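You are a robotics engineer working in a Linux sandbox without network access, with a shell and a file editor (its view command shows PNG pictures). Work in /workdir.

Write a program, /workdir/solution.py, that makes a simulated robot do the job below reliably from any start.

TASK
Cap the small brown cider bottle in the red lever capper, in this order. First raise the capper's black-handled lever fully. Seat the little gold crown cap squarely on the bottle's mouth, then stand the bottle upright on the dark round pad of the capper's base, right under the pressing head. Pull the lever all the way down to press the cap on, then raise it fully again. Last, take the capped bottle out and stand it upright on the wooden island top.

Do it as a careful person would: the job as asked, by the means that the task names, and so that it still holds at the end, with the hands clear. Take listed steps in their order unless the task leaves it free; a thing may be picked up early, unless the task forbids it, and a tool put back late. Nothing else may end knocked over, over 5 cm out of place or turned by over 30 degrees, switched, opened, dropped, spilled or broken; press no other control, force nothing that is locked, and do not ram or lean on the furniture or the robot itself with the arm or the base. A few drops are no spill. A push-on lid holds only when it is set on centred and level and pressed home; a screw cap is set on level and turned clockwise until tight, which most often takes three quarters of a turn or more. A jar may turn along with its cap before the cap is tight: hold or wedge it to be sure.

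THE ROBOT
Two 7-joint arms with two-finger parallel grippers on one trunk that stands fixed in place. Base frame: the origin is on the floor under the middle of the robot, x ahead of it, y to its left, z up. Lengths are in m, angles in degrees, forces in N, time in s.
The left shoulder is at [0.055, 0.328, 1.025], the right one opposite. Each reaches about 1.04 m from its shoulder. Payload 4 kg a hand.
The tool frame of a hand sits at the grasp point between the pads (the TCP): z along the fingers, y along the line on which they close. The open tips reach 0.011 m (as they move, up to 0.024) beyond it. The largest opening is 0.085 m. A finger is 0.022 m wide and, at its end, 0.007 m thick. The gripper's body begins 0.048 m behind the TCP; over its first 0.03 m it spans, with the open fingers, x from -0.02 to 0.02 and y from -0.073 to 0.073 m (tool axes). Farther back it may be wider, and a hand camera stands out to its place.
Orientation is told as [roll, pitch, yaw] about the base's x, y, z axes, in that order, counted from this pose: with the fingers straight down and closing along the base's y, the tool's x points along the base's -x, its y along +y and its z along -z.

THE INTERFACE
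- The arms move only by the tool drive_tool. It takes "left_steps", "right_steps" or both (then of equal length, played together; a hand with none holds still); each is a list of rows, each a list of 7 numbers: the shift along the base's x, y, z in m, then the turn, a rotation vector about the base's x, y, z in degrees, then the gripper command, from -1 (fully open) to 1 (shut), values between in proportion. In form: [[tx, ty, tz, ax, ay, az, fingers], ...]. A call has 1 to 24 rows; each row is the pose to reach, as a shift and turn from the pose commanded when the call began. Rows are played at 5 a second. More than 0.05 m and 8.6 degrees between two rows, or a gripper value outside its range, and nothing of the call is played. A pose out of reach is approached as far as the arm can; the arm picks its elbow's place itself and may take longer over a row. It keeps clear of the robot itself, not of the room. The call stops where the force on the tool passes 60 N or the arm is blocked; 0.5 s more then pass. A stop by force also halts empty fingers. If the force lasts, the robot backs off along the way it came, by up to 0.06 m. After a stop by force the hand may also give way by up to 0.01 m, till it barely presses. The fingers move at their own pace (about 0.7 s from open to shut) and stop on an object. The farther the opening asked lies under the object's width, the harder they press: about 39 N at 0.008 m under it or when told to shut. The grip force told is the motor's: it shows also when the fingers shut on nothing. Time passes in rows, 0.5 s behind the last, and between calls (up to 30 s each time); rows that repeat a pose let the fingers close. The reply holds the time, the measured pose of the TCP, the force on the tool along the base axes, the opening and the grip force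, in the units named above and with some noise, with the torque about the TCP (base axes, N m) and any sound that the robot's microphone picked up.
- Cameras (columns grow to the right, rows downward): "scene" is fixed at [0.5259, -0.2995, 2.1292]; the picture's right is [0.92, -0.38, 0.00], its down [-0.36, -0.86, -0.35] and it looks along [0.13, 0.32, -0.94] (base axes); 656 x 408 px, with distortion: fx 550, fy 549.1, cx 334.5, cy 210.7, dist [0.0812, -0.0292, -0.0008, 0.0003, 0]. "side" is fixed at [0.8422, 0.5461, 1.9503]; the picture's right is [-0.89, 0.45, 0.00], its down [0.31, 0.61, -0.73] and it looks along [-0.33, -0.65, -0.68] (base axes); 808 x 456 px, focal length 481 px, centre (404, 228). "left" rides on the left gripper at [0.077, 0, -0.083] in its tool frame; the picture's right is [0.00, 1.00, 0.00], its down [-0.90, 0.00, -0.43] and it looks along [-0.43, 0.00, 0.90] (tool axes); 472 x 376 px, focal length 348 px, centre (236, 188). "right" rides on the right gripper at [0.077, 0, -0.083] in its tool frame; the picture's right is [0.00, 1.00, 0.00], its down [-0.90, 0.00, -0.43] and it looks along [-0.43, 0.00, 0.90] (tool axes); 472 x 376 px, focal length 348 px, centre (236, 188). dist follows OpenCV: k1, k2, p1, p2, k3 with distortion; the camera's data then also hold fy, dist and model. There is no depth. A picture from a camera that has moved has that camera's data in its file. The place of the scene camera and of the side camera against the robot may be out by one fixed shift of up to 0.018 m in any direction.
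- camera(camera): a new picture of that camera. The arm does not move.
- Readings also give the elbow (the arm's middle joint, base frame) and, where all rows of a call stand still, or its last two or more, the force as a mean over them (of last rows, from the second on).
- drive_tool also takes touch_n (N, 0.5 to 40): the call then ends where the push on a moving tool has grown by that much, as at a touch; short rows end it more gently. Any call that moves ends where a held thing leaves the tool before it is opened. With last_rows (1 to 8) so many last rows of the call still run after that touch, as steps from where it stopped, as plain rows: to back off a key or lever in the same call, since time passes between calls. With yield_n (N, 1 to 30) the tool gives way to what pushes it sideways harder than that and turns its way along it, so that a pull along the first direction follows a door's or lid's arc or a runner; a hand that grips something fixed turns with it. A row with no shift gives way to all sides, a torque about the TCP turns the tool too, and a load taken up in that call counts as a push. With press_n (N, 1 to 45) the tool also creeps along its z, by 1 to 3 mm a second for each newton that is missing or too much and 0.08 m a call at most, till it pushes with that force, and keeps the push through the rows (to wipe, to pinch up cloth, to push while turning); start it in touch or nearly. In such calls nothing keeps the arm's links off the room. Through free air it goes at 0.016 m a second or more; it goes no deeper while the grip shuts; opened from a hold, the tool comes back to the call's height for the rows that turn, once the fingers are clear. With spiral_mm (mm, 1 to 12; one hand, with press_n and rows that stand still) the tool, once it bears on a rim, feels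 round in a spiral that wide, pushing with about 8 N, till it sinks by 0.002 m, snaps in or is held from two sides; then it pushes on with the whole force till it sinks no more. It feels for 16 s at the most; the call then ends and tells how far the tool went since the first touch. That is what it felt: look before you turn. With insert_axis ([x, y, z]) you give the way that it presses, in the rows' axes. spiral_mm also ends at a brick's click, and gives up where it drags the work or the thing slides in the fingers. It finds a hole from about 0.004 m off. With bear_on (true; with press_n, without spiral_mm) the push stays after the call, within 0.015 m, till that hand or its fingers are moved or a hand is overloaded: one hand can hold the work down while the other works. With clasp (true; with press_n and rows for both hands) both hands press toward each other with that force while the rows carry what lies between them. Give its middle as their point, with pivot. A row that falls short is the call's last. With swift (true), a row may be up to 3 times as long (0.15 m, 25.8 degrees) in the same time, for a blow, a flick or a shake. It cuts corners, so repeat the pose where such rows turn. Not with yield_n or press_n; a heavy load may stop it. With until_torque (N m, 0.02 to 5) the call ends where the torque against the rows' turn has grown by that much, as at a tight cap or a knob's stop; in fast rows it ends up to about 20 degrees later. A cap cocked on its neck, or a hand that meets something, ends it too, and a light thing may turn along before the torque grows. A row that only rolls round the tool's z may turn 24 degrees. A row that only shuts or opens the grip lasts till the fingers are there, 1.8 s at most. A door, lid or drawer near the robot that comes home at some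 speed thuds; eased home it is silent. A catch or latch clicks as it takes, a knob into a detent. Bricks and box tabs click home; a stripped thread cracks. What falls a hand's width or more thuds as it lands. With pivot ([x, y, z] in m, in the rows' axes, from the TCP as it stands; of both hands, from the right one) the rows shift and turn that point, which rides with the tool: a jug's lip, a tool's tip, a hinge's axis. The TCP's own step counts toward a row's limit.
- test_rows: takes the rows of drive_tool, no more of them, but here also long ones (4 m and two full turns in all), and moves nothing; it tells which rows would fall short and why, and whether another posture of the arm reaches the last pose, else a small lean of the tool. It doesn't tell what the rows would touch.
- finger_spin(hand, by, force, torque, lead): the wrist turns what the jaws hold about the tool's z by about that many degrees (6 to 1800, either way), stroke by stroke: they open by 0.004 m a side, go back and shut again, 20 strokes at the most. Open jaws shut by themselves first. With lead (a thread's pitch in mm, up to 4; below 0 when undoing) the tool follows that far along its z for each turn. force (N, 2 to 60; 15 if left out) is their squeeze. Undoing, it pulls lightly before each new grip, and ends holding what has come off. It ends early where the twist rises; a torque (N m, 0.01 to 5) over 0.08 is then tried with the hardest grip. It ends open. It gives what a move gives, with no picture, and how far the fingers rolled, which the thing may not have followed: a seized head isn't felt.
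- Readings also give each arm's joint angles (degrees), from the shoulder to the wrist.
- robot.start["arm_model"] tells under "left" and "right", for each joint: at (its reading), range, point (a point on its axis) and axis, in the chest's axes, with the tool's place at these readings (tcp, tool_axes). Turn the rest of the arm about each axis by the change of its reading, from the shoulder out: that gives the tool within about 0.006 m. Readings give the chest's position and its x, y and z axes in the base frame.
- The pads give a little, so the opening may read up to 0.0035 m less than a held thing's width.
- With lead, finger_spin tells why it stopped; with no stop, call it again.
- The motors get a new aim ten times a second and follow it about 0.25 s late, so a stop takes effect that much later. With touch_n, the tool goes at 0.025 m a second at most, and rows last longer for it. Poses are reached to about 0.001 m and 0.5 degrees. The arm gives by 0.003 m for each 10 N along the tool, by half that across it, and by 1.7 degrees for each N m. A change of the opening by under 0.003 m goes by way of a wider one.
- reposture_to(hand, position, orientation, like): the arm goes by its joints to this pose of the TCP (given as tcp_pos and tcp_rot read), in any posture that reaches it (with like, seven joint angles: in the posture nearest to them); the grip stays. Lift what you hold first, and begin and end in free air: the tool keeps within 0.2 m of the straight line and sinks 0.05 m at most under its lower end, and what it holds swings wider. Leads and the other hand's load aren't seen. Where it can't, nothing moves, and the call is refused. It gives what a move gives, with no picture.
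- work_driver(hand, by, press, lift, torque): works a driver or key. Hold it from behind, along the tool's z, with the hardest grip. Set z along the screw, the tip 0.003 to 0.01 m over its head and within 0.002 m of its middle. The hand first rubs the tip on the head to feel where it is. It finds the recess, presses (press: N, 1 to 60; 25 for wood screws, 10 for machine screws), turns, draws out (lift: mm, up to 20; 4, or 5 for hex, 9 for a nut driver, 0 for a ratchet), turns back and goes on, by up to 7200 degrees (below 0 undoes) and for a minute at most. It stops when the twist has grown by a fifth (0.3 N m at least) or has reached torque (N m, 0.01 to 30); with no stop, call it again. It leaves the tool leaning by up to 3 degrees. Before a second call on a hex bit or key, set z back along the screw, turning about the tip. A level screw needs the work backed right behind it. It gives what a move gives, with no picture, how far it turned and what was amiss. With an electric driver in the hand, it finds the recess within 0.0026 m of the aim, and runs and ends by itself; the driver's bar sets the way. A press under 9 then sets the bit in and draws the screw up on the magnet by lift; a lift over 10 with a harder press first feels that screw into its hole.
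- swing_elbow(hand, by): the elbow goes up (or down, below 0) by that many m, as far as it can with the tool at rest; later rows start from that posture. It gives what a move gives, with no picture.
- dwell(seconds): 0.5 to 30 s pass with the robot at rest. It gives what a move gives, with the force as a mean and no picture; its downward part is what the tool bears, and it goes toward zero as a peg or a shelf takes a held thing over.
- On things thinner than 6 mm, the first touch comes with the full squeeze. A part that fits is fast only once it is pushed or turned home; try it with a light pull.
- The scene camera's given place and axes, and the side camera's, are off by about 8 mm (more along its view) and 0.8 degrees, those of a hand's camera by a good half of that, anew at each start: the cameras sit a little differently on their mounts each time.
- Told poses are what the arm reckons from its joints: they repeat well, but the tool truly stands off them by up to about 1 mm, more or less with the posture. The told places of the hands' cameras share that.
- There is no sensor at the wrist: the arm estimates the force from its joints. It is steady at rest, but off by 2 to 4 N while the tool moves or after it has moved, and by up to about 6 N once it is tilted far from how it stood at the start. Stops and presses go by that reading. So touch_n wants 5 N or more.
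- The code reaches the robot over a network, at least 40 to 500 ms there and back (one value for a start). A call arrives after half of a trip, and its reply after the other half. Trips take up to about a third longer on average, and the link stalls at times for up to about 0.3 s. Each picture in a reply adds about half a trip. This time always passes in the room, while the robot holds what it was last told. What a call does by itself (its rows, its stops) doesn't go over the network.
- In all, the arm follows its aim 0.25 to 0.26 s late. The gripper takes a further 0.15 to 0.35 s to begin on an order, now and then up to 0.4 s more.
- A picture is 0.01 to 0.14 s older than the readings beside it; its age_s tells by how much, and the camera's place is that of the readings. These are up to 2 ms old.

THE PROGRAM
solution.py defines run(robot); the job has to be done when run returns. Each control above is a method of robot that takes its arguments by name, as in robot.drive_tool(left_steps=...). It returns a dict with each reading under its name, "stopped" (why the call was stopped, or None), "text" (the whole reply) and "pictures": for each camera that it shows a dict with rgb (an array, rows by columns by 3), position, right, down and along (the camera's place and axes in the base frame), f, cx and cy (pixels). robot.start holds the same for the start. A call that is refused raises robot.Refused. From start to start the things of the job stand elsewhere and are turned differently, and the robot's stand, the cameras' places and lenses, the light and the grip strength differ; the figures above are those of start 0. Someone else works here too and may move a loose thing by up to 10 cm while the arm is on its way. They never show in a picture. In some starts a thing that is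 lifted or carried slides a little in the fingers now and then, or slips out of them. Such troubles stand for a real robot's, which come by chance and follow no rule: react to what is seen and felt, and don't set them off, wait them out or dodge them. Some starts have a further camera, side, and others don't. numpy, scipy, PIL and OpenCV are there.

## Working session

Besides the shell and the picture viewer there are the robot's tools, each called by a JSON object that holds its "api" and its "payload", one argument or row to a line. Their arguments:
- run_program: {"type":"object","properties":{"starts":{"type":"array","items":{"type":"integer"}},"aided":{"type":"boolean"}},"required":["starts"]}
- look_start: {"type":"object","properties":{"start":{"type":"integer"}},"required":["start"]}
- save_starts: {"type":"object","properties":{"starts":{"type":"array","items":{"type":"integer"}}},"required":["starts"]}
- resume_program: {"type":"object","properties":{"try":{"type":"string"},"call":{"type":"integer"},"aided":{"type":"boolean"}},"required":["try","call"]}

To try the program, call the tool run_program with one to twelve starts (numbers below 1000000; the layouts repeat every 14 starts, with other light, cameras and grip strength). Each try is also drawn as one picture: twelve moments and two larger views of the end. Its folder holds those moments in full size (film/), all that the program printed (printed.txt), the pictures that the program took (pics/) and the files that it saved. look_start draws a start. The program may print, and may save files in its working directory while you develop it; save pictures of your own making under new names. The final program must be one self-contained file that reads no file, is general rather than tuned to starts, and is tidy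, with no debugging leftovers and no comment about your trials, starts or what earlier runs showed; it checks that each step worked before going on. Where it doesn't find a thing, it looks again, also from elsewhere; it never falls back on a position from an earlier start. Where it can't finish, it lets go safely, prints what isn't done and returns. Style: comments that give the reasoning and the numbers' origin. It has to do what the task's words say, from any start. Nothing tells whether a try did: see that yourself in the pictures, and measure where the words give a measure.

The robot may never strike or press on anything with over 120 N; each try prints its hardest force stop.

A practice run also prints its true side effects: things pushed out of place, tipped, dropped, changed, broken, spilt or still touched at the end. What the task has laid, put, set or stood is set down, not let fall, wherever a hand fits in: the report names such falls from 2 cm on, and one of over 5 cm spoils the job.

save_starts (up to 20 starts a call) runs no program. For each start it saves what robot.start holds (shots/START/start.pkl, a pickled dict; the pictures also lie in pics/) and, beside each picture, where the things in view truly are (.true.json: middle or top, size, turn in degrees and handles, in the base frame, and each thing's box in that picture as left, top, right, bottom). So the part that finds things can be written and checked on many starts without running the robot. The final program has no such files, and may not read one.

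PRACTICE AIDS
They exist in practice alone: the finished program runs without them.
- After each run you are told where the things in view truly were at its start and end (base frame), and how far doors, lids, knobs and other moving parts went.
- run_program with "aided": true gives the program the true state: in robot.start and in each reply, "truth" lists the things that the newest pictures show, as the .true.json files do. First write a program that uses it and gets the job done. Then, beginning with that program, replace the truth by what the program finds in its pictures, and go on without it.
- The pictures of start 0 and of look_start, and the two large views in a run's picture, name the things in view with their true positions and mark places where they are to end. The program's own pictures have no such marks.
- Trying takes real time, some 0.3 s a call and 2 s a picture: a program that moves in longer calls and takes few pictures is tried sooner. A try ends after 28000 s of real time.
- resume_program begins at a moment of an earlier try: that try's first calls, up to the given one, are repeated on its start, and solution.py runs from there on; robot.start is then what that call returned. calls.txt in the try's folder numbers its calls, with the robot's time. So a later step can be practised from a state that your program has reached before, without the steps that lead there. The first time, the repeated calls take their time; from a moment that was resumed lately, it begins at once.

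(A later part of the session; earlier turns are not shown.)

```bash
        def finder(arm):
            view = arm.look()
            for depth, aside in sorted(((d, a) for d in (0.08, 0.06) for a in np.arange(-0.2, 0.21, 0.025)), key=lambda o: abs(o[1]) - 10 * o[0]):
                spot = self.home[:3] + (depth - edge_gap(self.edge, self.home)) * heading(self.edge[3]) + aside * heading(self.edge[3] + 90)
                if plate_gap(self.capper, spot) > 0.06 and is_bare(view, spot) and suits(spot) and self.bottle_azimuth(spot) is not None:
                    return spot
            return None

        spot = self.seek("a free spot for the bottle", finder, self.left, LEFT_SLANTED[:2])
        self.left.move(LEFT_REST)
        return spot

    def bottle_azimuth(self, foot):
        """From where the right hand takes a bottle at that place, or None."""
        if level_distance(foot, self.capper) < 0.02:
            return self.capper[3] - 10  # turned a little away from the column
        straight_out = azimuth_of(foot[:3] - self.right.shoulder)
        for aside in (0, 10, -10, 20, -20, 30, -30, 40):
            way = bottle_way(foot, straight_out + aside)
            if self.right.reaches(way) and room(way, FULL_OPENING, capper_balls(self.capper)) > 0.005:
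                return straight_out + aside
        return None

    def carry_bottle(self, spot):
        """Bring the bottle to a spot on the table, or with None to the pad, and see how it and its cap stand there."""
        arm, to_pad = self.right, spot is None
        azimuth = self.bottle_azimuth(self.bottle)
        if azimuth is None:
            raise Trouble("the bottle is out of reach")
        self.bottle_at = None
        self.left.move(LEFT_REST)
        arm.move(bottle_way(self.bottle, azimuth)[0])
        self.inspect_bottle()
        if to_pad and not self.capped:
            return
        if to_pad or level_distance(spot, self.bottle) > 0.01:
            try:
                self.approach_bottle(azimuth)
                if not to_pad or level_distance(self.bottle, self.capper) > CENTRED:
                    self.take_bottle(azimuth)
                    self.put_bottle(spot)
            except Setback:
                self.put_bottle_back(azimuth)
                raise
            finally:
                self.leave_bottle()
            self.inspect_bottle()
        if to_pad and level_distance(self.bottle, self.capper) < CENTRED:
            self.bottle_at = "pad"
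        if not to_pad:
            self.bottle_at = "table"

    def inspect_bottle(self):
        view = self.right.look()
        self.bottle = expect(check_bottle(view, self.bottle), "the bottle does not stand where it should")
        self.judge_cap(check_cap(view, self.bottle + np.r_[BOTTLE_HEIGHT * UP, 0, 0]))

    def approach_bottle(self, azimuth):
        for stop in (1, 2):
            self.right.move(bottle_way(self.bottle, azimuth)[stop], step=0.03)
            self.look_at_bottle()

    def look_at_bottle(self):
        """On the pad, the same picture also shows the pad's rim round the bottle's foot."""
        view = self.right.look()
        self.bottle = expect(check_bottle(view, self.bottle), "the bottle is not where it was")
        if level_distance(self.bottle, self.capper) < 0.02:
            view.hide_bottle(self.bottle)
            found = check_capper(view, self.capper)
            self.capper = self.capper if found is None else found

    def take_bottle(self, azimuth):
        arm = self.right
        arm.move(bottle_way(self.bottle, azimuth)[-1], step=0.02)
        self.bottle = expect(check_bottle(arm.look(), self.bottle), "the bottle is not between the fingers")
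        grip = bottle_way(self.bottle, azimuth)[-1]
        if np.linalg.norm(grip[0] - arm.place) > 0.002:
            arm.move(grip, step=0.005)
        arm.grip(0.0)
        arm.hold(self.bottle)
        self.watch_bottle(see=False)

    def watch_bottle(self, see=True):
        """The bottle is 61 mm wide.  It is measured anew only where it has clearly slid in the fingers."""
        arm = self.right
        if not 0.055 < arm.width < 0.066:
            arm.load = None
            raise Setback("the bottle is not in the fingers")
        if see:
            before = arm.load_pose()
            now = check_bottle(arm.look(), before, held=True)
            if now is not None:
                middle = now[:3] + 0.1 * np.r_[now[3:], 0]
                now = now if lean_of(now) > 3 else upright(middle)
                if np.linalg.norm(now[:3] - before[:3]) > 0.002:
                    arm.hold(now)

    def put_bottle(self, spot):
        """The bottle is carried slowly and upright, for the cap lies loose on it, with its foot 15 mm over the plate."""
        arm = self.right

        def over(foot, azimuth, height=self.capper[2] + PAD_HEIGHT + 0.015):
            return arm.pose_for_load(at_height(foot, height), tool_axes(azimuth, 8))

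        def gate(foot):
            """Near the column, the way leads in and out at the front."""
            near = level_distance(foot, self.capper) < 0.02
            return [foot[:3] - 0.05 * heading(self.capper[3] - 20)] if near else []

        azimuth = azimuth_of(arm.aim_axes[:, 2])
        arm.move(over(self.bottle, azimuth), step=0.005)
        self.watch_bottle()
        if spot is None:
            self.watch_capper()
        goal = self.capper[:3] + PAD_HEIGHT * UP if spot is None else spot
        goal_azimuth = self.bottle_azimuth(goal)
        if level_distance(goal, self.bottle) > 0.03:
            way = [over(foot, azimuth) for foot in gate(self.bottle)] + [over(foot, goal_azimuth) for foot in gate(goal) + [goal]]
            arm.move(*way, step=0.015, swing=4)
            self.watch_bottle()
        arm.move(over(goal, goal_azimuth, goal[2] + 0.008), step=0.005)
        arm.touch_down(over(goal, goal_azimuth, goal[2])[0][2], slack=0.01)
        self.bottle = upright(at_height(arm.load_pose(), goal[2]))
        arm.grip(FULL_OPENING)
        arm.load = None
        arm.move(bottle_way(self.bottle, goal_azimuth)[2], step=0.02)
        self.look_at_bottle()

    def watch_capper(self):
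        """From afar the left camera is good to 3 mm or so; it only overrules the closer looks beyond that."""
        view = self.left.look()
        view.hide_bottle(self.right.load_pose())
        found = find_capper(view, self.capper[2])
        if found is not None and level_distance(found, self.capper) > 0.008:
            self.capper = np.r_[found[:4], self.capper[4]]

    def put_bottle_back(self, azimuth):
        arm = self.right
        if arm.load is not None and arm.width > 0.055:
            arm.follow([arm.pose_for_load(at_height(self.bottle, self.capper[2] + PAD_HEIGHT + 0.015), tool_axes(azimuth, 8))], 0.015, 4)
            arm.touch_down(arm.pose_for_load(self.bottle[:3], arm.aim_axes)[0][2], slack=0.03)

    def leave_bottle(self):
        """Open, draw the fingers off backward if they were round it, and rise."""
        arm, azimuth = self.right, azimuth_of(self.right.aim_axes[:, 2])
        if arm.opening < FULL_OPENING:
            arm.load = None
            arm.grip(FULL_OPENING)
            arm.shift(-0.066 * heading(azimuth), step=0.02)
        rise = self.clear_height() + 0.02 + self.bottle[2] - self.capper[2] - arm.aim[2]
        arm.shift(rise * (UP - 0.375 * heading(azimuth)))


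def run(robot):
    job = Job(robot)
    try:
        job.work()
    except (Setback, Trouble, robot.Refused) as reason:
        print(f"Stopped: {reason}.  Not done: {', '.join(job.left_undone())}.")
        if job.left.load is not None:
            job.lay_cap_back()
    job.rest()
E
cat > sol/z_dev.py <<'E'


# ================= development wrapper (not part of the final program)
import pickle, sys, time, traceback
_LOG = open('log.txt', 'w'); _D = []; _T = {}; _J = []
def _log(*a): print(*a, file=_LOG, flush=True)
def _where():
    f = sys._getframe(2); names = []
    while f:
        if isinstance(f.f_locals.get('self'), Job) and f.f_code.co_name not in ('work', 'seek'): names.append(f.f_code.co_name)
        f = f.f_back
    return '<'.join(names[:2])
def _true(n):
    try:
        if n == 'capper':
            l = _T['bottle capper lever']; y = _T['bottle capper']['yaw'] % 360 - 180
            return np.r_[np.array(l['pivot']) + 0.085 * heading(y + 90.) - 0.3 * UP, y, 2 - l['now']]
        t = _T['crown cap' if n == 'cap' else 'small cider bottle']; c = np.array(t['centre'])
        if n == 'cap': return np.r_[c - 0.003 * UP, np.radians(t['tilt']), 0]
        ax = (np.array(_T['small cider bottle mouth']['top']) - c) / 0.12 if t['tilt'] else UP
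        return np.r_[c - 0.12 * ax, np.radians(t['tilt']), 0]
    except KeyError: return None
class _Robot:
    def __init__(self, robot):
        self.r, self.start, self.Refused, self.last = robot, robot.start, robot.Refused, robot.start; self.n = 0
        self.note(robot.start)
    def note(self, reply):
        before = {n: _true(n) for n in ('capper', 'bottle', 'cap')}
        for t in reply.get('truth', []): _T[t['name']] = t
    def __getattr__(self, name):
        def call(**k):
            reply = getattr(self.r, name)(**k); self.note(reply); self.n += 1
            if name == 'camera':
                h = k['camera']; a = getattr(_J[0], h); pic = dict(reply['pictures'][h]); rgb = pic.pop('rgb')
                _D.append(dict(tag=_where(), cam=h, pic=dict(pic, rgb=rgb), truth=dict(_T), place=a.place, axes=a.axes, eye=a.eye, eye_axes=a.eye_axes, width=a.width, fits=[], call=self.n))
                _log(f'#{self.n} PIC {len(_D)-1} {h} {_D[-1]["tag"]}', *([f'TRUE b{(_true("bottle")[:3]*1e3).round()} {np.degrees(_true("bottle")[3]):.0f} c{(_true("cap")[:3]*1e3).round()} {np.degrees(_true("cap")[3]):.0f}'] if _true('cap') is not None and _true('bottle') is not None else []))
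            else:
                h = k.get('hand') or ('left' if 'left_steps' in k else 'right'); self.last = reply
                if reply['stopped'] or any('out of reach' in x for x in reply): _log('   STOP', reply['stopped'], [x for x in reply if 'reach' in x])
                snd = [f'{x}={reply[x]}' for x in reply if 'sound' in x or 'heard' in x]
                _log(f"#{self.n} t{reply['t']:.0f} {h[0]} {_where():32s}", np.round(reply[h + '_tcp_pos'], 4), 'F', reply[h + '_wrist_force'], 'w', reply[h + '_width'], 'J', np.round(reply[h + '_joint angles']).astype(int).tolist(), *snd)
            return reply
        return call
_best_fit = best_fit
def best_fit(view, outline, guesses, spreads, reach=5, least=0.6):
    fits = [fit(view, outline, g, spreads, reach) for g in guesses]
    r, s = max(fits, key=lambda p: p[1], default=(None, 0)); n = outline.__name__[:-8]
    t = _true({'plate': 'capper', 'lever': 'capper', 'mouth': 'bottle'}.get(n, n)) if n in ('plate', 'lever', 'mouth', 'bottle', 'cap') else None
    e = ''
    if r is not None:
        e = (r[:3] * 1e3).round(1).tolist(), (r[3:] * (1 if n in ('plate', 'lever', 'front_edge') else 57.3)).round(1).tolist()
        if t is not None: e = *e, 'ERR', ((r[:3] - t[:3]) * 1e3).round(1).tolist(), *([round(r[4] - t[4], 1)] if n == 'lever' else [])
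    _log(f'      fit {n} {s:.2f}{"" if s >= least else " REJECTED"}', *e); _D[-1]['fits'].append((n, s, r, t, least))
    return r if s >= least else None
_init = Job.__init__
def _init2(self, robot): _init(self, robot); _J.append(self)
Job.__init__ = _init2
_run = run
def run(robot):
    try: _run(_Robot(robot))
    except Exception: traceback.print_exc(file=sys.stdout)
    finally: pickle.dump(_D, open('data.pkl', 'wb'))
E
cat > build.sh <<'E'
#!/bin/sh
cd /workdir; cat sol/a_head.py sol/b_see.py sol/c_find.py sol/d_arm.py sol/e_job.py > solution.py
[ "$1" = final ] || cat sol/z_dev.py $1 >> solution.py
python -c "import solution" && wc -l solution.py; rm -rf __pycache__
E
chmod +x build.sh && ./build.sh
```

```text
1252 solution.py
```

{"api": "run_program", "payload": {
  "starts": [154,162],
  "aided": true
}}

```text
start 154: the program ran to its end; ended at 184 s after 128 calls; force stops 0; side effects: none; picture: runs/014_start154/film.png
truly, at the start (base frame, m): bottle capper lever middle [0.77, -0.033, 1.13], turned to 10.0 degrees (shut -88.0, open 10.0); crown cap middle [0.599, -0.027, 0.863], turned -116.0 degrees; small cider bottle mouth top [0.606, 0.166, 1.1], turned 10.0 degrees; small cider bottle middle [0.606, 0.166, 0.98], turned 10.0 degrees; bottle capper bottle stand top [0.77, -0.11, 0.88], turned -180.0 degrees; bottling island top [0.6, 0.0, 0.86], turned 90.0 degrees
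truly, at the end (base frame, m): bottle capper lever middle [0.77, -0.188, 1.325], turned to -88.0 degrees (shut -88.0, open 10.0); crown cap middle [0.606, 0.14, 1.103], turned -106.0 degrees; small cider bottle mouth top [0.606, 0.14, 1.1], turned 9.0 degrees; small cider bottle middle [0.606, 0.14, 0.98], turned 9.0 degrees; bottle capper bottle stand top [0.77, -0.11, 0.88], turned -180.0 degrees; bottling island top [0.6, 0.0, 0.86], turned 90.0 degrees
truly, parts that move: bottle capper lever turns from -88 (shut) to 10 (open) degrees: 10 at the start, -88 to 10 on the way, -88 at the end; cider vat tap turns from 0 (shut) to 60 (open) degrees: 0 at the start, 0 to 0 on the way, 0 at the end; bottling island middle top drawer slides from 0 (shut) to 190 (open) mm: 0 at the start, 0 to 0 on the way, 0 at the end; cider vat lid turns from 0 (shut) to 100 (open) degrees: -0 at the start, -0 to -0 on the way, -0 at the end; bottling island right top drawer slides from 0 (shut) to 190 (open) mm: -0 at the start, -0 to -0 on the way, -0 at the end; bottling island middle middle drawer slides from 0 (shut) to 190 (open) mm: 0 at the start, 0 to 0 on the way, 0 at the end

start 162: the program ran to its end; ended at 220 s after 144 calls; force stops 0; side effects: none; picture: runs/014_start162/film.png
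truly, at the start (base frame, m): bottle capper lever middle [0.767, -0.033, 1.13], turned to 10.0 degrees (shut -88.0, open 10.0); crown cap middle [0.564, -0.035, 0.863], turned -65.0 degrees; small cider bottle mouth top [0.596, 0.182, 1.1], turned -47.0 degrees; small cider bottle middle [0.596, 0.182, 0.98], turned -47.0 degrees; bottle capper bottle stand top [0.767, -0.11, 0.88], turned -180.0 degrees; bottling island top [0.6, 0.0, 0.86], turned 90.0 degrees
truly, at the end (base frame, m): bottle capper lever middle [0.767, -0.188, 1.325], turned to -88.0 degrees (shut -88.0, open 10.0); crown cap middle [0.605, 0.232, 1.103], turned -47.0 degrees; small cider bottle mouth top [0.606, 0.232, 1.1], turned -45.0 degrees; small cider bottle middle [0.606, 0.232, 0.98], turned -45.0 degrees; bottle capper bottle stand top [0.767, -0.11, 0.88], turned -180.0 degrees; bottling island top [0.6, 0.0, 0.86], turned 90.0 degrees
truly, parts that move: bottle capper lever turns from -88 (shut) to 10 (open) degrees: 10 at the start, -88 to 10 on the way, -88 at the end; cider vat tap turns from 0 (shut) to 60 (open) degrees: 0 at the start, 0 to 0 on the way, 0 at the end; bottling island middle top drawer slides from 0 (shut) to 190 (open) mm: 0 at the start, 0 to 0 on the way, 0 at the end; cider vat lid turns from 0 (shut) to 100 (open) degrees: -0 at the start, -0 to -0 on the way, -0 at the end; bottling island right top drawer slides from 0 (shut) to 190 (open) mm: -0 at the start, -0 to -0 on the way, -0 at the end; bottling island middle middle drawer slides from 0 (shut) to 190 (open) mm: 0 at the start, 0 to 0 on the way, 0 at the end
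Looking again: the cap is not where it was.
```

```bash
cd /workdir && wc -l sol/*.py && cut -c1-170 runs/014_start162/log.txt | grep -v "^#.* t[0-9]" | head -120
```

```text
  114 sol/a_head.py
  259 sol/b_see.py
  100 sol/c_find.py
   66 sol/core.py
  213 sol/d_arm.py
  504 sol/e_job.py
   57 sol/motion.py
   62 sol/z_dev.py
 1375 total
#4 PIC 0 right survey TRUE b[596. 182. 860.] 0 c[564. -35. 860.] 0
      fit finger 0.98 [-4.0, -0.1, -1.1] [0.7, 0.2, 0.1]
#6 PIC 1 left survey TRUE b[596. 182. 860.] 0 c[564. -35. 860.] 0
      fit finger 0.94 [0.2, -3.0, -5.4] [0.6, 0.0, -0.1]
#8 PIC 2 right survey TRUE b[596. 182. 860.] 0 c[564. -35. 860.] 0
      fit plate 0.97 [768.3, -110.2, 859.8] [-0.2, 0.0]
      fit lever 0.68 [767.5, -111.4, 859.8] [-0.1, -7.9]
#10 PIC 3 left <lambda><survey TRUE b[596. 182. 860.] 0 c[564. -35. 860.] 0
      fit front_edge 1.00 [525.1, 88.4, 859.8] [-0.0]
#12 PIC 4 left <lambda><survey TRUE b[596. 182. 860.] 0 c[564. -35. 860.] 0
      fit bottle 0.80 [594.5, 182.4, 859.8] [0.0, 0.0] ERR [-1.5, 0.4, -0.2]
#16 PIC 5 right work_lever<raise_lever TRUE b[596. 182. 860.] 0 c[564. -35. 860.] 0
      fit lever 0.81 [767.2, -110.1, 859.8] [-0.1, -7.9] ERR [0.2, -0.1, -0.2] 0.1
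#18 PIC 6 right work_lever<raise_lever TRUE b[596. 182. 860.] 0 c[564. -35. 860.] 0
      fit lever 0.87 [765.0, -110.1, 859.8] [-0.1, -8.0] ERR [-2.0, -0.1, -0.2] 0.0
#24 PIC 7 right work_lever<raise_lever TRUE b[596. 182. 860.] 0 c[564. -35. 860.] 0
      fit lever 0.81 [765.9, -110.6, 859.8] [-0.1, 89.8] ERR [-1.1, -0.6, -0.2] -0.2
#27 PIC 8 left on_the_ground<seek_cap TRUE b[596. 182. 860.] 0 c[564. -35. 860.] 0
      fit cap 1.00 [563.0, -34.8, 859.8] [0.0, 0.0] ERR [-1.0, 0.2, -0.2]
#30 PIC 9 left take_cap<seat_cap TRUE b[596. 182. 860.] 0 c[564. -35. 860.] 0
      fit cap 1.00 [563.1, -34.6, 858.8] [3.4, -0.9] ERR [-0.9, 0.4, -1.2]
#32 PIC 10 left take_cap<seat_cap TRUE b[596. 182. 860.] 0 c[613. -49. 860.] 0
      fit cap 0.12 REJECTED [574.1, -46.8, 858.9] [-7.5, 2.5] ERR [-38.9, 2.2, -1.1]
#37 PIC 11 left <lambda><look_again TRUE b[596. 182. 860.] 0 c[621. -52. 860.] 0
      fit bottle 0.96 [594.5, 182.3, 859.8] [0.0, 0.0] ERR [-1.5, 0.3, -0.2]
#39 PIC 12 left capper_again<look_again TRUE b[596. 182. 860.] 0 c[621. -52. 860.] 0
      fit plate 0.97 [766.1, -112.2, 859.8] [-0.0, 89.8] ERR [-0.9, -2.2, -0.2]
#43 PIC 13 left on_the_ground<seek_cap TRUE b[596. 182. 860.] 0 c[621. -52. 860.] 0
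      fit cap 0.85 [620.0, -50.9, 859.8] [0.0, 0.0] ERR [-1.0, 1.1, -0.2]
#46 PIC 14 left take_cap<seat_cap TRUE b[596. 182. 860.] 0 c[621. -52. 860.] 0
      fit cap 1.00 [620.2, -51.8, 859.1] [2.1, 0.3] ERR [-0.8, 0.2, -0.9]
#48 PIC 15 left take_cap<seat_cap TRUE b[596. 182. 860.] 0 c[621. -52. 860.] 0
      fit cap 1.00 [620.4, -51.4, 858.8] [2.3, 0.2] ERR [-0.6, 0.6, -1.2]
#55 PIC 16 left take_cap<seat_cap TRUE b[596. 182. 860.] 0 c[621. -52. 860.] 0
      fit cap 0.81 [620.5, -51.5, 858.5] [3.3, 0.0] ERR [-0.5, 0.5, -1.5]
#58 PIC 17 left watch_cap<take_cap TRUE b[596. 182. 860.] 0 c[621. -51. 880.] 0
      fit cap 0.85 [620.5, -50.6, 877.1] [2.8, 0.0] ERR [-0.5, 0.4, -2.9]
#61 PIC 18 left watch_cap<put_cap TRUE b[596. 182. 860.] 0 c[ 561.  189. 1157.] 1
      fit cap 0.79 [560.6, 189.3, 1155.0] [0.5, 0.4] ERR [-0.4, 0.3, -2.0]
      fit mouth 0.96 [595.5, 182.3, 859.8] [0.0, 0.0] ERR [-0.5, 0.3, -0.2]
#63 PIC 19 left watch_cap<put_cap TRUE b[596. 182. 860.] 0 c[ 562.  190. 1116.] 1
      fit cap 0.92 [561.8, 189.4, 1115.1] [-0.9, -0.7] ERR [-0.2, -0.6, -0.9]
      fit mouth 1.00 [595.2, 182.0, 859.8] [0.0, 0.0] ERR [-0.8, -0.0, -0.2]
#65 PIC 20 left watch_cap<put_cap TRUE b[596. 182. 860.] 0 c[ 595.  182. 1109.] 1
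      fit cap 0.71 [594.7, 181.9, 1108.0] [-0.7, -1.0] ERR [-0.3, -0.1, -1.0]
#74 PIC 21 left put_cap<seat_cap TRUE b[596. 182. 860.] 0 c[ 595.  182. 1100.] 0
      fit cap 0.83 [594.5, 181.9, 1098.6] [-0.7, -0.1] ERR [-0.5, -0.1, -1.4]
#79 PIC 22 right inspect_bottle<carry_bottle TRUE b[596. 182. 860.] 0 c[ 595.  182. 1100.] 0
      fit bottle 0.86 [596.6, 181.7, 859.8] [0.0, 0.0] ERR [0.6, -0.3, -0.2]
      fit cap 0.92 [596.5, 182.4, 1099.3] [0.3, -0.4] ERR [1.5, 0.4, -0.7]
#81 PIC 23 right look_at_bottle<approach_bottle TRUE b[596. 182. 860.] 0 c[ 595.  182. 1100.] 0
      fit bottle 0.88 [596.6, 182.4, 859.8] [0.0, 0.0] ERR [0.6, 0.4, -0.2]
#83 PIC 24 right look_at_bottle<approach_bottle TRUE b[596. 182. 860.] 0 c[ 595.  182. 1100.] 0
      fit bottle 0.82 [596.1, 182.5, 859.8] [0.0, 0.0] ERR [0.1, 0.5, -0.2]
#85 PIC 25 right take_bottle<carry_bottle TRUE b[596. 182. 860.] 0 c[ 595.  182. 1100.] 0
      fit bottle 0.56 [595.4, 181.8, 859.8] [0.0, 0.0] ERR [-0.6, -0.2, -0.2]
#88 PIC 26 right watch_bottle<put_bottle TRUE b[596. 182. 895.] 0 c[ 596.  182. 1135.] 0
      fit bottle 0.73 [593.5, 178.6, 896.0] [1.5, 1.9] ERR [-2.5, -3.4, 1.0]
#89 PIC 27 left watch_capper<put_bottle TRUE b[596. 182. 894.] 0 c[ 596.  182. 1134.] 0
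      fit plate 0.97 [767.0, -110.6, 859.8] [0.1, 0.0] ERR [0.0, -0.6, -0.2]
#92 PIC 28 right watch_bottle<put_bottle TRUE b[ 767. -113.  895.] 0 c[ 767. -113. 1135.] 0
      fit bottle 0.85 [764.6, -112.4, 894.7] [0.7, -0.2] ERR [-2.4, 0.6, -0.3]
#100 PIC 29 right look_at_bottle<put_bottle TRUE b[ 767. -113.  880.] 0 c[ 767. -112. 1120.] 0
      fit bottle 0.95 [767.2, -113.0, 879.8] [0.0, 0.0] ERR [0.2, 0.0, -0.2]
      fit plate 0.26 REJECTED [767.3, -109.6, 859.8] [-0.2, 89.8] ERR [0.3, 0.4, -0.2]
#102 PIC 30 right inspect_bottle<carry_bottle TRUE b[ 767. -113.  880.] 0 c[ 767. -112. 1120.] 0
      fit bottle 0.91 [766.3, -112.5, 879.8] [0.0, 0.0] ERR [-0.7, 0.5, -0.2]
      fit cap 0.94 [766.7, -111.8, 1119.6] [-0.5, 0.3] ERR [-0.3, 0.2, -0.4]
#104 PIC 31 right work_lever<press TRUE b[ 767. -113.  880.] 0 c[ 767. -112. 1120.] 0
      fit lever 0.83 [765.3, -110.3, 859.8] [-0.0, 89.8] ERR [-1.7, -0.3, -0.2] -0.2
#106 PIC 32 right work_lever<press TRUE b[ 767. -113.  880.] 0 c[ 767. -112. 1120.] 0
      fit lever 0.97 [766.7, -110.0, 859.8] [-0.0, 90.0] ERR [-0.3, 0.0, -0.2] 0.0
#114 PIC 33 right work_lever<press TRUE b[ 767. -113.  880.] 0 c[ 767. -112. 1120.] 0
      fit lever 0.83 [765.4, -111.0, 859.8] [-0.0, 89.9] ERR [-1.6, -1.0, -0.2] -0.1
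#116 PIC 34 left finder<free_spot TRUE b[ 767. -113.  880.] 0 c[ 767. -112. 1120.] 0
#120 PIC 35 right inspect_bottle<carry_bottle TRUE b[ 767. -113.  880.] 0 c[ 767. -112. 1120.] 0
      fit bottle 0.89 [766.3, -113.2, 879.8] [0.0, 0.0] ERR [-0.7, -0.2, -0.2]
      fit cap 0.98 [766.9, -112.1, 1119.2] [-0.6, 0.3] ERR [-0.1, -0.1, -0.8]
#122 PIC 36 right look_at_bottle<approach_bottle TRUE b[ 767. -113.  880.] 0 c[ 767. -112. 1120.] 0
      fit bottle 0.89 [768.4, -113.6, 879.8] [0.0, 0.0] ERR [1.4, -0.6, -0.2]
      fit plate 0.53 [768.0, -110.0, 859.8] [-0.3, 89.9] ERR [1.0, -0.0, -0.2]
#124 PIC 37 right look_at_bottle<approach_bottle TRUE b[ 767. -113.  880.] 0 c[ 767. -112. 1120.] 0
      fit bottle 0.86 [767.0, -113.3, 879.8] [0.0, 0.0] ERR [-0.0, -0.3, -0.2]
      fit plate 0.39 REJECTED [766.8, -109.6, 859.8] [-0.7, 89.9] ERR [-0.2, 0.4, -0.2]
#126 PIC 38 right take_bottle<carry_bottle TRUE b[ 767. -113.  880.] 0 c[ 767. -112. 1120.] 0
      fit bottle 0.74 [766.9, -113.1, 879.8] [0.0, 0.0] ERR [-0.1, -0.1, -0.2]
#129 PIC 39 right watch_bottle<put_bottle TRUE b[ 767. -113.  895.] 0 c[ 766. -112. 1135.] 0
      fit bottle 0.81 [764.2, -112.9, 894.6] [0.8, -0.1] ERR [-2.8, 0.1, -0.4]
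#132 PIC 40 right watch_bottle<put_bottle TRUE b[606. 232. 895.] 0 c[ 604.  232. 1135.] 0
      fit bottle 0.63 [603.9, 228.9, 895.0] [0.9, 1.6] ERR [-2.1, -3.1, -0.0]
#140 PIC 41 right look_at_bottle<put_bottle TRUE b[606. 232. 860.] 0 c[ 605.  232. 1100.] 0
      fit bottle 0.82 [606.0, 233.2, 859.8] [0.0, 0.0] ERR [0.0, 1.2, -0.2]
#142 PIC 42 right inspect_bottle<carry_bottle TRUE b[606. 232. 860.] 0 c[ 605.  232. 1100.] 0
      fit bottle 0.84 [605.0, 232.0, 859.8] [0.0, 0.0] ERR [-1.0, -0.0, -0.2]
      fit cap 0.92 [605.0, 232.8, 1099.4] [-0.1, 0.4] ERR [0.0, 0.8, -0.6]
```

```bash
cd /workdir && cat build.sh && wc -l sol/*.py && cat sol/a_head.py sol/b_see.py
```

```text
#!/bin/sh
cd /workdir; cat sol/a_head.py sol/b_see.py sol/c_find.py sol/d_arm.py sol/e_job.py > solution.py
[ "$1" = final ] || cat sol/z_dev.py $1 >> solution.py
python -c "import solution" && wc -l solution.py; rm -rf __pycache__
  114 sol/a_head.py
  259 sol/b_see.py
  100 sol/c_find.py
   66 sol/core.py
  213 sol/d_arm.py
  504 sol/e_job.py
   57 sol/motion.py
   62 sol/z_dev.py
 1375 total
"""Cap the cider bottle in the lever capper.

The right hand works the lever and carries the bottle; the left hand handles
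the cap and watches.  Everything is measured with the two hand cameras, by
laying the known outline of a thing over the edges in a picture.  Every thing
is looked at again just before it is touched, and once more after each step.

Units are metres, and degrees unless a name or comment says radians.
"""
import cv2
import numpy as np
from scipy.ndimage import gaussian_filter1d
from scipy.spatial.transform import Rotation

# Shapes, measured from pictures of the things.  Round things are given as
# (height over the foot, radius).
BOTTLE_HEIGHT = 0.240
BOTTLE_RADIUS = 0.0307
BOTTLE_PROFILE = [(0.040, BOTTLE_RADIUS), (0.129, BOTTLE_RADIUS), (0.1904, 0.0135), (0.228, 0.0118)]
LIP_RADIUS, BORE_RADIUS = 0.0136, 0.00865
CAP_RIM, CAP_TOP = (0.0, 0.01595), (0.006, 0.0127)
# The capper is measured from the table under the middle of its pad: "across"
# is the way of the lever's axle, "along" the way that the lowered lever points.
PAD_HEIGHT, PAD_RADIUS = 0.020, 0.0333
PLATE_MIDDLE, PLATE_HALF_LENGTH, PLATE_HALF_WIDTH = 0.0697, 0.189, 0.069
PIVOT_ALONG, PIVOT_HEIGHT = -0.085, 0.300
# The lever is slightly bent: (distance from the pivot, offset to its upper side).
ROD, ROD_RADIUS = [(0.110, -0.0027), (0.198, -0.0054)], 0.0074
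HANDLE, HANDLE_RADIUS = [(0.2046, -0.0053), (0.3152, 0.0039)], 0.0115
LEVER_LOWEST, LEVER_HIGHEST = -8.0, 90.0  # its two stops, as angles over the level

# The robot, from its description.
FULL_OPENING = 0.085
DOWNWARD = np.diag([-1.0, 1.0, -1.0])  # tool axes at roll = pitch = yaw = 0
UP = np.array([0.0, 0.0, 1.0])

# How an edge looks: weights of red, green and blue, for a value that is higher
# inside the outline than outside.  ANY takes a step of any colour.
LIGHT = np.array([1.0, 1.0, 1.0]) / 3
RED = np.array([0.5, -0.5, 0.0])
ANY = np.zeros(3)


class Setback(Exception):
    """A try at a step went wrong; another look and another try may mend it."""


class Trouble(Exception):
    """The job can't be finished."""


# ---------------------------------------------------------------- geometry

def unit(vectors):
    return vectors / (np.linalg.norm(vectors, axis=-1, keepdims=True) + 1e-12)


def turn(radians):
    """The rotation matrix of a rotation vector."""
    return Rotation.from_rotvec(radians).as_matrix()


def heading(azimuth):
    """The level unit vector(s) that many degrees to the left of the base's x."""
    angle = np.radians(azimuth)
    return np.stack([np.cos(angle), np.sin(angle), np.zeros_like(angle)], axis=-1)


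def azimuth_of(vector):
    return np.degrees(np.arctan2(vector[1], vector[0]))


def level_distance(a, b):
    return np.linalg.norm(np.asarray(a)[..., :2] - np.asarray(b)[..., :2], axis=-1)


def at_height(place, height):
    return np.array([place[0], place[1], height])


def upright(feet):
    """The poses of things that stand at these places without any lean."""
    return np.concatenate([feet, np.zeros(feet.shape[:-1] + (2,))], axis=-1)


def lean_of(pose):
    return np.degrees(np.arctan(np.hypot(pose[3], pose[4])))


def plate_gap(capper, places):
    """How far places lie outside the capper's plate; below 0 they are over it."""
    offsets = places[..., :3] - capper[:3]
    return np.maximum(np.abs(offsets @ heading(capper[3])) - PLATE_HALF_WIDTH,
                      np.abs(offsets @ heading(capper[3] + 90) - PLATE_MIDDLE) - PLATE_HALF_LENGTH)


def grounded(capper, places):
    """The places, brought down to what is under them: the plate or the table."""
    heights = capper[2] + PAD_HEIGHT * (plate_gap(capper, places) < 0)
    return np.concatenate([places[..., :2], heights[..., None]], axis=-1)


def edge_gap(edge, places):
    """How far places lie behind the island's front edge."""
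    return (places[..., :3] - edge[:3]) @ heading(edge[3])


def grid(centre, spans, steps):
    """All parameter vectors within centre +- spans; a span of 0 keeps that one fixed."""
    counts = np.round(np.divide(spans, steps)).astype(int)
    ticks = [np.arange(-count, count + 1) * step for count, step in zip(counts, np.broadcast_to(steps, len(counts)))]
    return centre + np.stack(np.meshgrid(*ticks, indexing="ij"), axis=-1).reshape(-1, len(counts))


# ---------------------------------------------------------------- outlines
# An outline function takes a stack of parameter vectors and the place of the
# eye.  It returns a list of edges (points, shade), which run anticlockwise
# round the thing as the eye sees it.  The bottle and the cap have the
# parameters x, y, z of the foot and the lean toward x and y in radians; the
# capper has x, y, z of the table under its pad, its yaw and the lever's angle.

def straight(start, end, count, shade):
    shares = (np.arange(count)[:, None] + 0.5) / count
    return start[..., None, :] + shares * (end - start)[..., None, :], shade


class RoundThing:
    """The edges that a body of revolution shows to an eye."""

    def __init__(self, foot, axis, eye):
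        self.foot, self.axis = foot[..., None, :], unit(axis)[..., None, :]
        self.eye_height = np.sum((eye - self.foot) * self.axis, axis=-1, keepdims=True)
        outward = eye - self.foot - self.eye_height * self.axis
        self.eye_distance = np.linalg.norm(outward, axis=-1, keepdims=True) + 1e-9
        self.front = outward / self.eye_distance
        self.side = np.cross(self.axis, self.front)

    @classmethod
    def standing(cls, pose, eye):
        lean = np.concatenate([pose[..., 3:5], np.ones_like(pose[..., :1])], axis=-1)
        return cls(pose[..., :3], lean, eye)

    def points(self, height, radius, angle):
        return self.foot + height * self.axis + radius * (np.cos(angle) * self.front + np.sin(angle) * self.side)

    def limb(self, low, high):
        """The angle from the front, in radians, at which the cone between two circles turns out of sight."""
        taper = (high[1] - low[1]) / (high[0] - low[0])
        return np.arccos(np.clip((low[1] + taper * (self.eye_height - low[0])) / self.eye_distance, -1, 1))

    def circle(self, height, radius, count, shade, half_angle=np.pi):
        return self.points(height, radius, half_angle * (2 * np.arange(count)[:, None] + 1 - count) / count), shade

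    def flanks(self, low, high, count, shade):
        angle = self.limb(low, high)
        rising = np.linspace(low, high, count + 2)[1:-1]
        return [(self.points(rising[:, :1], rising[:, 1:], angle), shade),
                (self.points(rising[::-1, :1], rising[::-1, 1:], -angle), shade)]


def finger_outline(mount, eye):
    """The fully open fingers in tool axes, as seen by a camera that sits off by a shift and a rotation vector.

    Each finger has a light strip on the side toward the camera, and a dark pad.
    """
    edges = []
    for side in (-1, 1):
        for start, end, count, shade in (
                ((11.0, 44.0, -25.4), (11.0, 44.0, 6.8), 16, -side * LIGHT),  # the strip's inner edge (mm)
                ((11.0, 49.1, -25.4), (11.0, 49.1, 6.8), 14, ANY),            # its outer edge
                ((11.0, 43.5, 7.83), (11.0, 48.1, 7.83), 8, ANY),             # its tip
                ((11.0, 45.0, -26.4), (11.0, 48.1, -26.4), 8, ANY),           # its rear end
                ((7.0, 42.5, 10.9), (-6.0, 42.5, 10.9), 8, ANY),              # the pad's front
                ((-10.94, 42.6, -24.4), (-10.94, 42.6, 0.8), 10, ANY)):       # the pad's far edge
            scale = np.array([1, side, 1]) / 1000
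            edges.append(straight(start * scale, end * scale, count, shade))
    # Moving the camera looks the same as moving the fingers the other way.
    rotation = turn(mount[..., 3:])
    return [((points - eye - mount[..., None, :3]) @ rotation + eye, shade) for points, shade in edges]


def front_edge_outline(edge, eye):
    """The island's front edge, from a point on it and its yaw: light wood behind, dark drawers before it."""
    along = 0.35 * heading(edge[..., 3] + 90)
    return [straight(edge[..., :3] + along, edge[..., :3] - along, 40, LIGHT)]


def pad_outline(capper, eye):
    return [RoundThing(capper[..., :3], UP, eye).circle(PAD_HEIGHT, PAD_RADIUS, 24, -RED)]


def plate_outline(capper, eye):
    middle = capper[..., :3] + PLATE_MIDDLE * heading(capper[..., 3] + 90)
    edges = pad_outline(capper, eye)
    sizes = (PLATE_HALF_WIDTH, PLATE_HALF_LENGTH)
    for quarter in range(4):
        outward = heading(capper[..., 3] + 90 * quarter)
        out, half = sizes[quarter % 2], sizes[1 - quarter % 2] - 0.008  # less the rounded corners
        # A far side ends at its bevelled top edge, 16 mm up.  A near side turns
        # from red to brown at 12 mm, where it begins to mirror the table.
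        near = np.sum((eye - middle) * outward, axis=-1, keepdims=True) > out
        side = middle + out * outward + np.where(near, 0.012, 0.016) * UP
        along = half * np.cross(UP, outward)
        edges.append(straight(side - along, side + along, 8 if quarter % 2 else 18, RED))
    return edges


def lever_frame(capper, angle):
    """The pivot, the way of the lever at that angle, and the way of its upper side."""
    along = heading(capper[..., 3] + 90)
    angle = np.radians(angle)[..., None]
    pivot = capper[..., :3] + PIVOT_ALONG * along + PIVOT_HEIGHT * UP
    return pivot, np.cos(angle) * along + np.sin(angle) * UP, np.cos(angle) * UP - np.sin(angle) * along


def lever_outline(capper, eye):
    pivot, outward, upper = lever_frame(capper, capper[..., 4])
    edges = []
    for ends, radius, shade in ((ROD, ROD_RADIUS, RED), (HANDLE, HANDLE_RADIUS, -LIGHT)):
        root, tip = (pivot + distance * outward + offset * upper for distance, offset in ends)
        length = ends[1][0] - ends[0][0]
        part = RoundThing(root, tip - root, eye)
        edges += part.flanks((0, radius), (length, radius), 14, shade)
    # The handle's two ends tell how far along it the eye is.
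    return edges + [part.circle(height, radius, 6, ANY, 0.7) for height in (0, length)]


def bottle_outline(pose, eye):
    bottle = RoundThing.standing(pose, eye)
    sections = zip(BOTTLE_PROFILE, BOTTLE_PROFILE[1:], (10, 12, 6))
    return [edge for low, high, count in sections for edge in bottle.flanks(low, high, count, -LIGHT)]


def mouth_outline(pose, eye):
    bottle = RoundThing.standing(pose, eye)
    return [bottle.circle(BOTTLE_HEIGHT, BORE_RADIUS, 32, -LIGHT), bottle.circle(BOTTLE_HEIGHT, LIP_RADIUS, 24, ANY)]


def cap_outline(pose, eye):
    cap = RoundThing.standing(pose, eye)
    return [cap.circle(*CAP_RIM, 24, ANY, cap.limb(CAP_RIM, CAP_TOP)), cap.circle(*CAP_TOP, 24, ANY)]


# ---------------------------------------------------------------- pictures

def sample(image, pixels):
    """The image's values at any array of pixel places (cv2.remap wants them as a block)."""
    flat = pixels.astype(np.float32).reshape(-1, 2)
    block = np.resize(flat, (-(-len(flat) // 1024), 1024, 2))
    values = cv2.remap(image, block, None, cv2.INTER_LINEAR, borderMode=cv2.BORDER_REPLICATE)
    return values.reshape(block.size // 2, -1)[:len(flat)].reshape(pixels.shape[:-1] + image.shape[2:])


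class View:
    """A picture with the place and axes (right, down, along) of its camera."""

    def __init__(self, picture, place, axes):
        self.rgb = picture["rgb"].astype(np.float32)
        self.focal = picture["f"]
        self.centre = np.array([picture["cx"], picture["cy"]]) - 0.5  # a pixel's middle has a whole number here
        self.place, self.axes = place, axes
        self.free = np.pad(np.ones(np.subtract(self.rgb.shape[:2], 4), np.float32), 2)

    def pixels(self, points):
        local = (points - self.place) @ self.axes
        return self.centre + self.focal * local[..., :2] / np.maximum(local[..., 2:], 1e-3)

    def spots(self, height, step):
        """The points of a level plane that lie under a grid of pixels, as far as an arm could reach."""
        rows, columns = np.nonzero(self.free[::step, ::step])
        rays = np.column_stack([(step * np.column_stack([columns, rows]) - self.centre) / self.focal, np.ones(len(rows))])
        rays = rays @ self.axes.T
        rays = rays[rays[:, 2] < -0.05]
        points = self.place + rays * (height - self.place[2]) / rays[:, 2:]
        return points[(points[:, 0] > 0.35) & (points[:, 0] < 1.05) & (np.abs(points[:, 1]) < 0.8)]

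    def hide(self, corners):
        """Leave out the part of the picture that a convex body covers."""
        cv2.fillConvexPoly(self.free, cv2.convexHull(self.pixels(corners).astype(np.int32)), 0)

    def hide_round(self, pose, circles):
        """The same for a round thing, given by some of its circles, with a margin of 2 mm."""
        thing = RoundThing.standing(pose, self.place)
        self.hide(np.vstack([thing.circle(height, radius + 0.002, 24, ANY)[0] for height, radius in circles]))

    def hide_bottle(self, pose):
        self.hide_round(pose, [(0, BOTTLE_RADIUS), BOTTLE_PROFILE[1], (BOTTLE_HEIGHT + CAP_TOP[0], CAP_RIM[1])])

    def colours(self, points):
        """Red, green and blue at these points, each as an array."""
        return np.moveaxis(sample(self.rgb, self.pixels(points)), -1, 0)

    def shows(self, points):
        return sample(self.free, self.pixels(points)) > 0.99

    def trace(self, outline, candidates):
        """The outline's points as pixels, their inward normals, their shades, and which of them are in sight."""
        edges = outline(candidates, self.place)
        lines = [self.pixels(points) for points, _ in edges]
        pixels = np.concatenate(lines, axis=-2)
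        tangents = unit(np.concatenate([np.gradient(line, axis=-2) for line in lines], axis=-2))
        shades = np.concatenate([np.tile(shade, (points.shape[-2], 1)) for points, shade in edges])
        return pixels, tangents[..., ::-1] * [1, -1], shades, sample(self.free, pixels) > 0.99

    def merits(self, outline, candidates, blur):
        """For each candidate, the share of its outline that runs along edges of the right shade.

        The logarithm of the brightness makes this independent of the light.
        Slopes along the outline count against it, so that clutter earns nothing.
        """
        smooth = cv2.GaussianBlur(np.log(self.rgb + 15), (0, 0), blur)
        slopes = [cv2.Sobel(smooth, -1, *order) * (blur / 8) for order in ((1, 0), (0, 1))]
        merits = []
        for part in np.array_split(candidates, 1 + len(candidates) // 2000):
            pixels, normals, shades, shown = self.trace(outline, part)
            du, dv = (sample(slope, pixels) for slope in slopes)
            across = shaded(du * normals[..., :1] + dv * normals[..., 1:], shades)
            along = shaded(du * normals[..., 1:] - dv * normals[..., :1], shades)
            # A step of a tenth in brightness gives a slope of about 0.04.
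            merits.append(np.mean(np.tanh((across - np.abs(along)) / 0.04) * shown, axis=1))
        return np.concatenate(merits)

    def nearest_edges(self, pixels, normals, shades, reach):
        """How many pixels along each normal the best edge within reach lies, and whether there is one."""
        steps = np.arange(-reach - 3, reach + 3.01, 0.5)
        lines = pixels + steps[:, None, None] * normals
        profiles = sum(sample(self.rgb, lines + side * normals[:, ::-1] * [-1, 1]) for side in (-1, 0, 1)) / 3
        strength = shaded(2 * gaussian_filter1d(profiles, 1.6, axis=0, order=1), shades)
        before, here, after, steps = strength[:-2], strength[1:-1], strength[2:], steps[1:-1, None]
        # 2.5 grey levels a pixel is well over the cameras' grain.
        peaks = (here >= before) & (here > after) & (here > 2.5) & (np.abs(steps) <= reach)
        best = np.argmax(peaks * here * np.exp(-0.5 * (steps / reach) ** 2), axis=0), np.arange(len(pixels))
        curve = np.minimum(before[best] - 2 * here[best] + after[best], -1e-6)
        return steps[best[0], 0] + 0.25 * np.clip((before[best] - after[best]) / curve, -1, 1), peaks[best]


def shaded(slopes, shades):
    """Colour slopes as one number each: weighted by the shade, or their size for ANY."""
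    return np.where(shades.any(axis=1), np.sum(slopes * shades, axis=-1), np.sqrt(np.mean(slopes ** 2, axis=-1)))


def best_places(view, outline, candidates, blur, count=1, apart=0.03):
    """The best candidates, at most `count` and with their places that far apart."""
    merits = view.merits(outline, candidates, blur)
    chosen = []
    while len(chosen) < count and len(candidates):
        chosen.append(candidates[merits.argmax()])
        others = level_distance(candidates, chosen[-1]) > apart
        candidates, merits = candidates[others], merits[others]
    return chosen


def fit(view, outline, guess, spreads, reach):
    """Pull an outline onto the edges within `reach` pixels (robust least squares).

    `spreads` say how far each parameter may be from the guess; 0 fixes it.
    Returns the parameters and their support: the share of the outline in sight
    that lies within a pixel of an edge.  Less than 40 % in sight lowers it.
    """
    guess, spreads = np.array(guess, float), np.array(spreads, float)
    nudges = 1e-3 * np.vstack([np.zeros(len(guess)), np.diag(spreads)])
    change = np.zeros(len(guess))  # counted in spreads
    for reach in np.geomspace(reach, 1.5, 8):
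        pixels, normals, shades, shown = view.trace(outline, guess + change * spreads + nudges)
        offsets, found = view.nearest_edges(pixels[0], normals[0], shades, reach)
        rates = np.sum((pixels[1:] - pixels[0]) * normals[0], axis=-1) / 1e-3
        # Edges are good to 0.3 pixels; as the reach shrinks, far ones count less and less.
        weighted = rates * (found & shown[0]) / (0.3 ** 2 * (1 + (offsets / (0.15 * reach ** 2)) ** 2))
        change += np.linalg.solve(np.eye(len(guess)) + weighted @ rates.T, weighted @ offsets - change)
    on_edge = found & shown[0] & (np.abs(offsets) < 1)
    return guess + change * spreads, on_edge.sum() / max(shown[0].sum(), 0.4 * len(on_edge))
```

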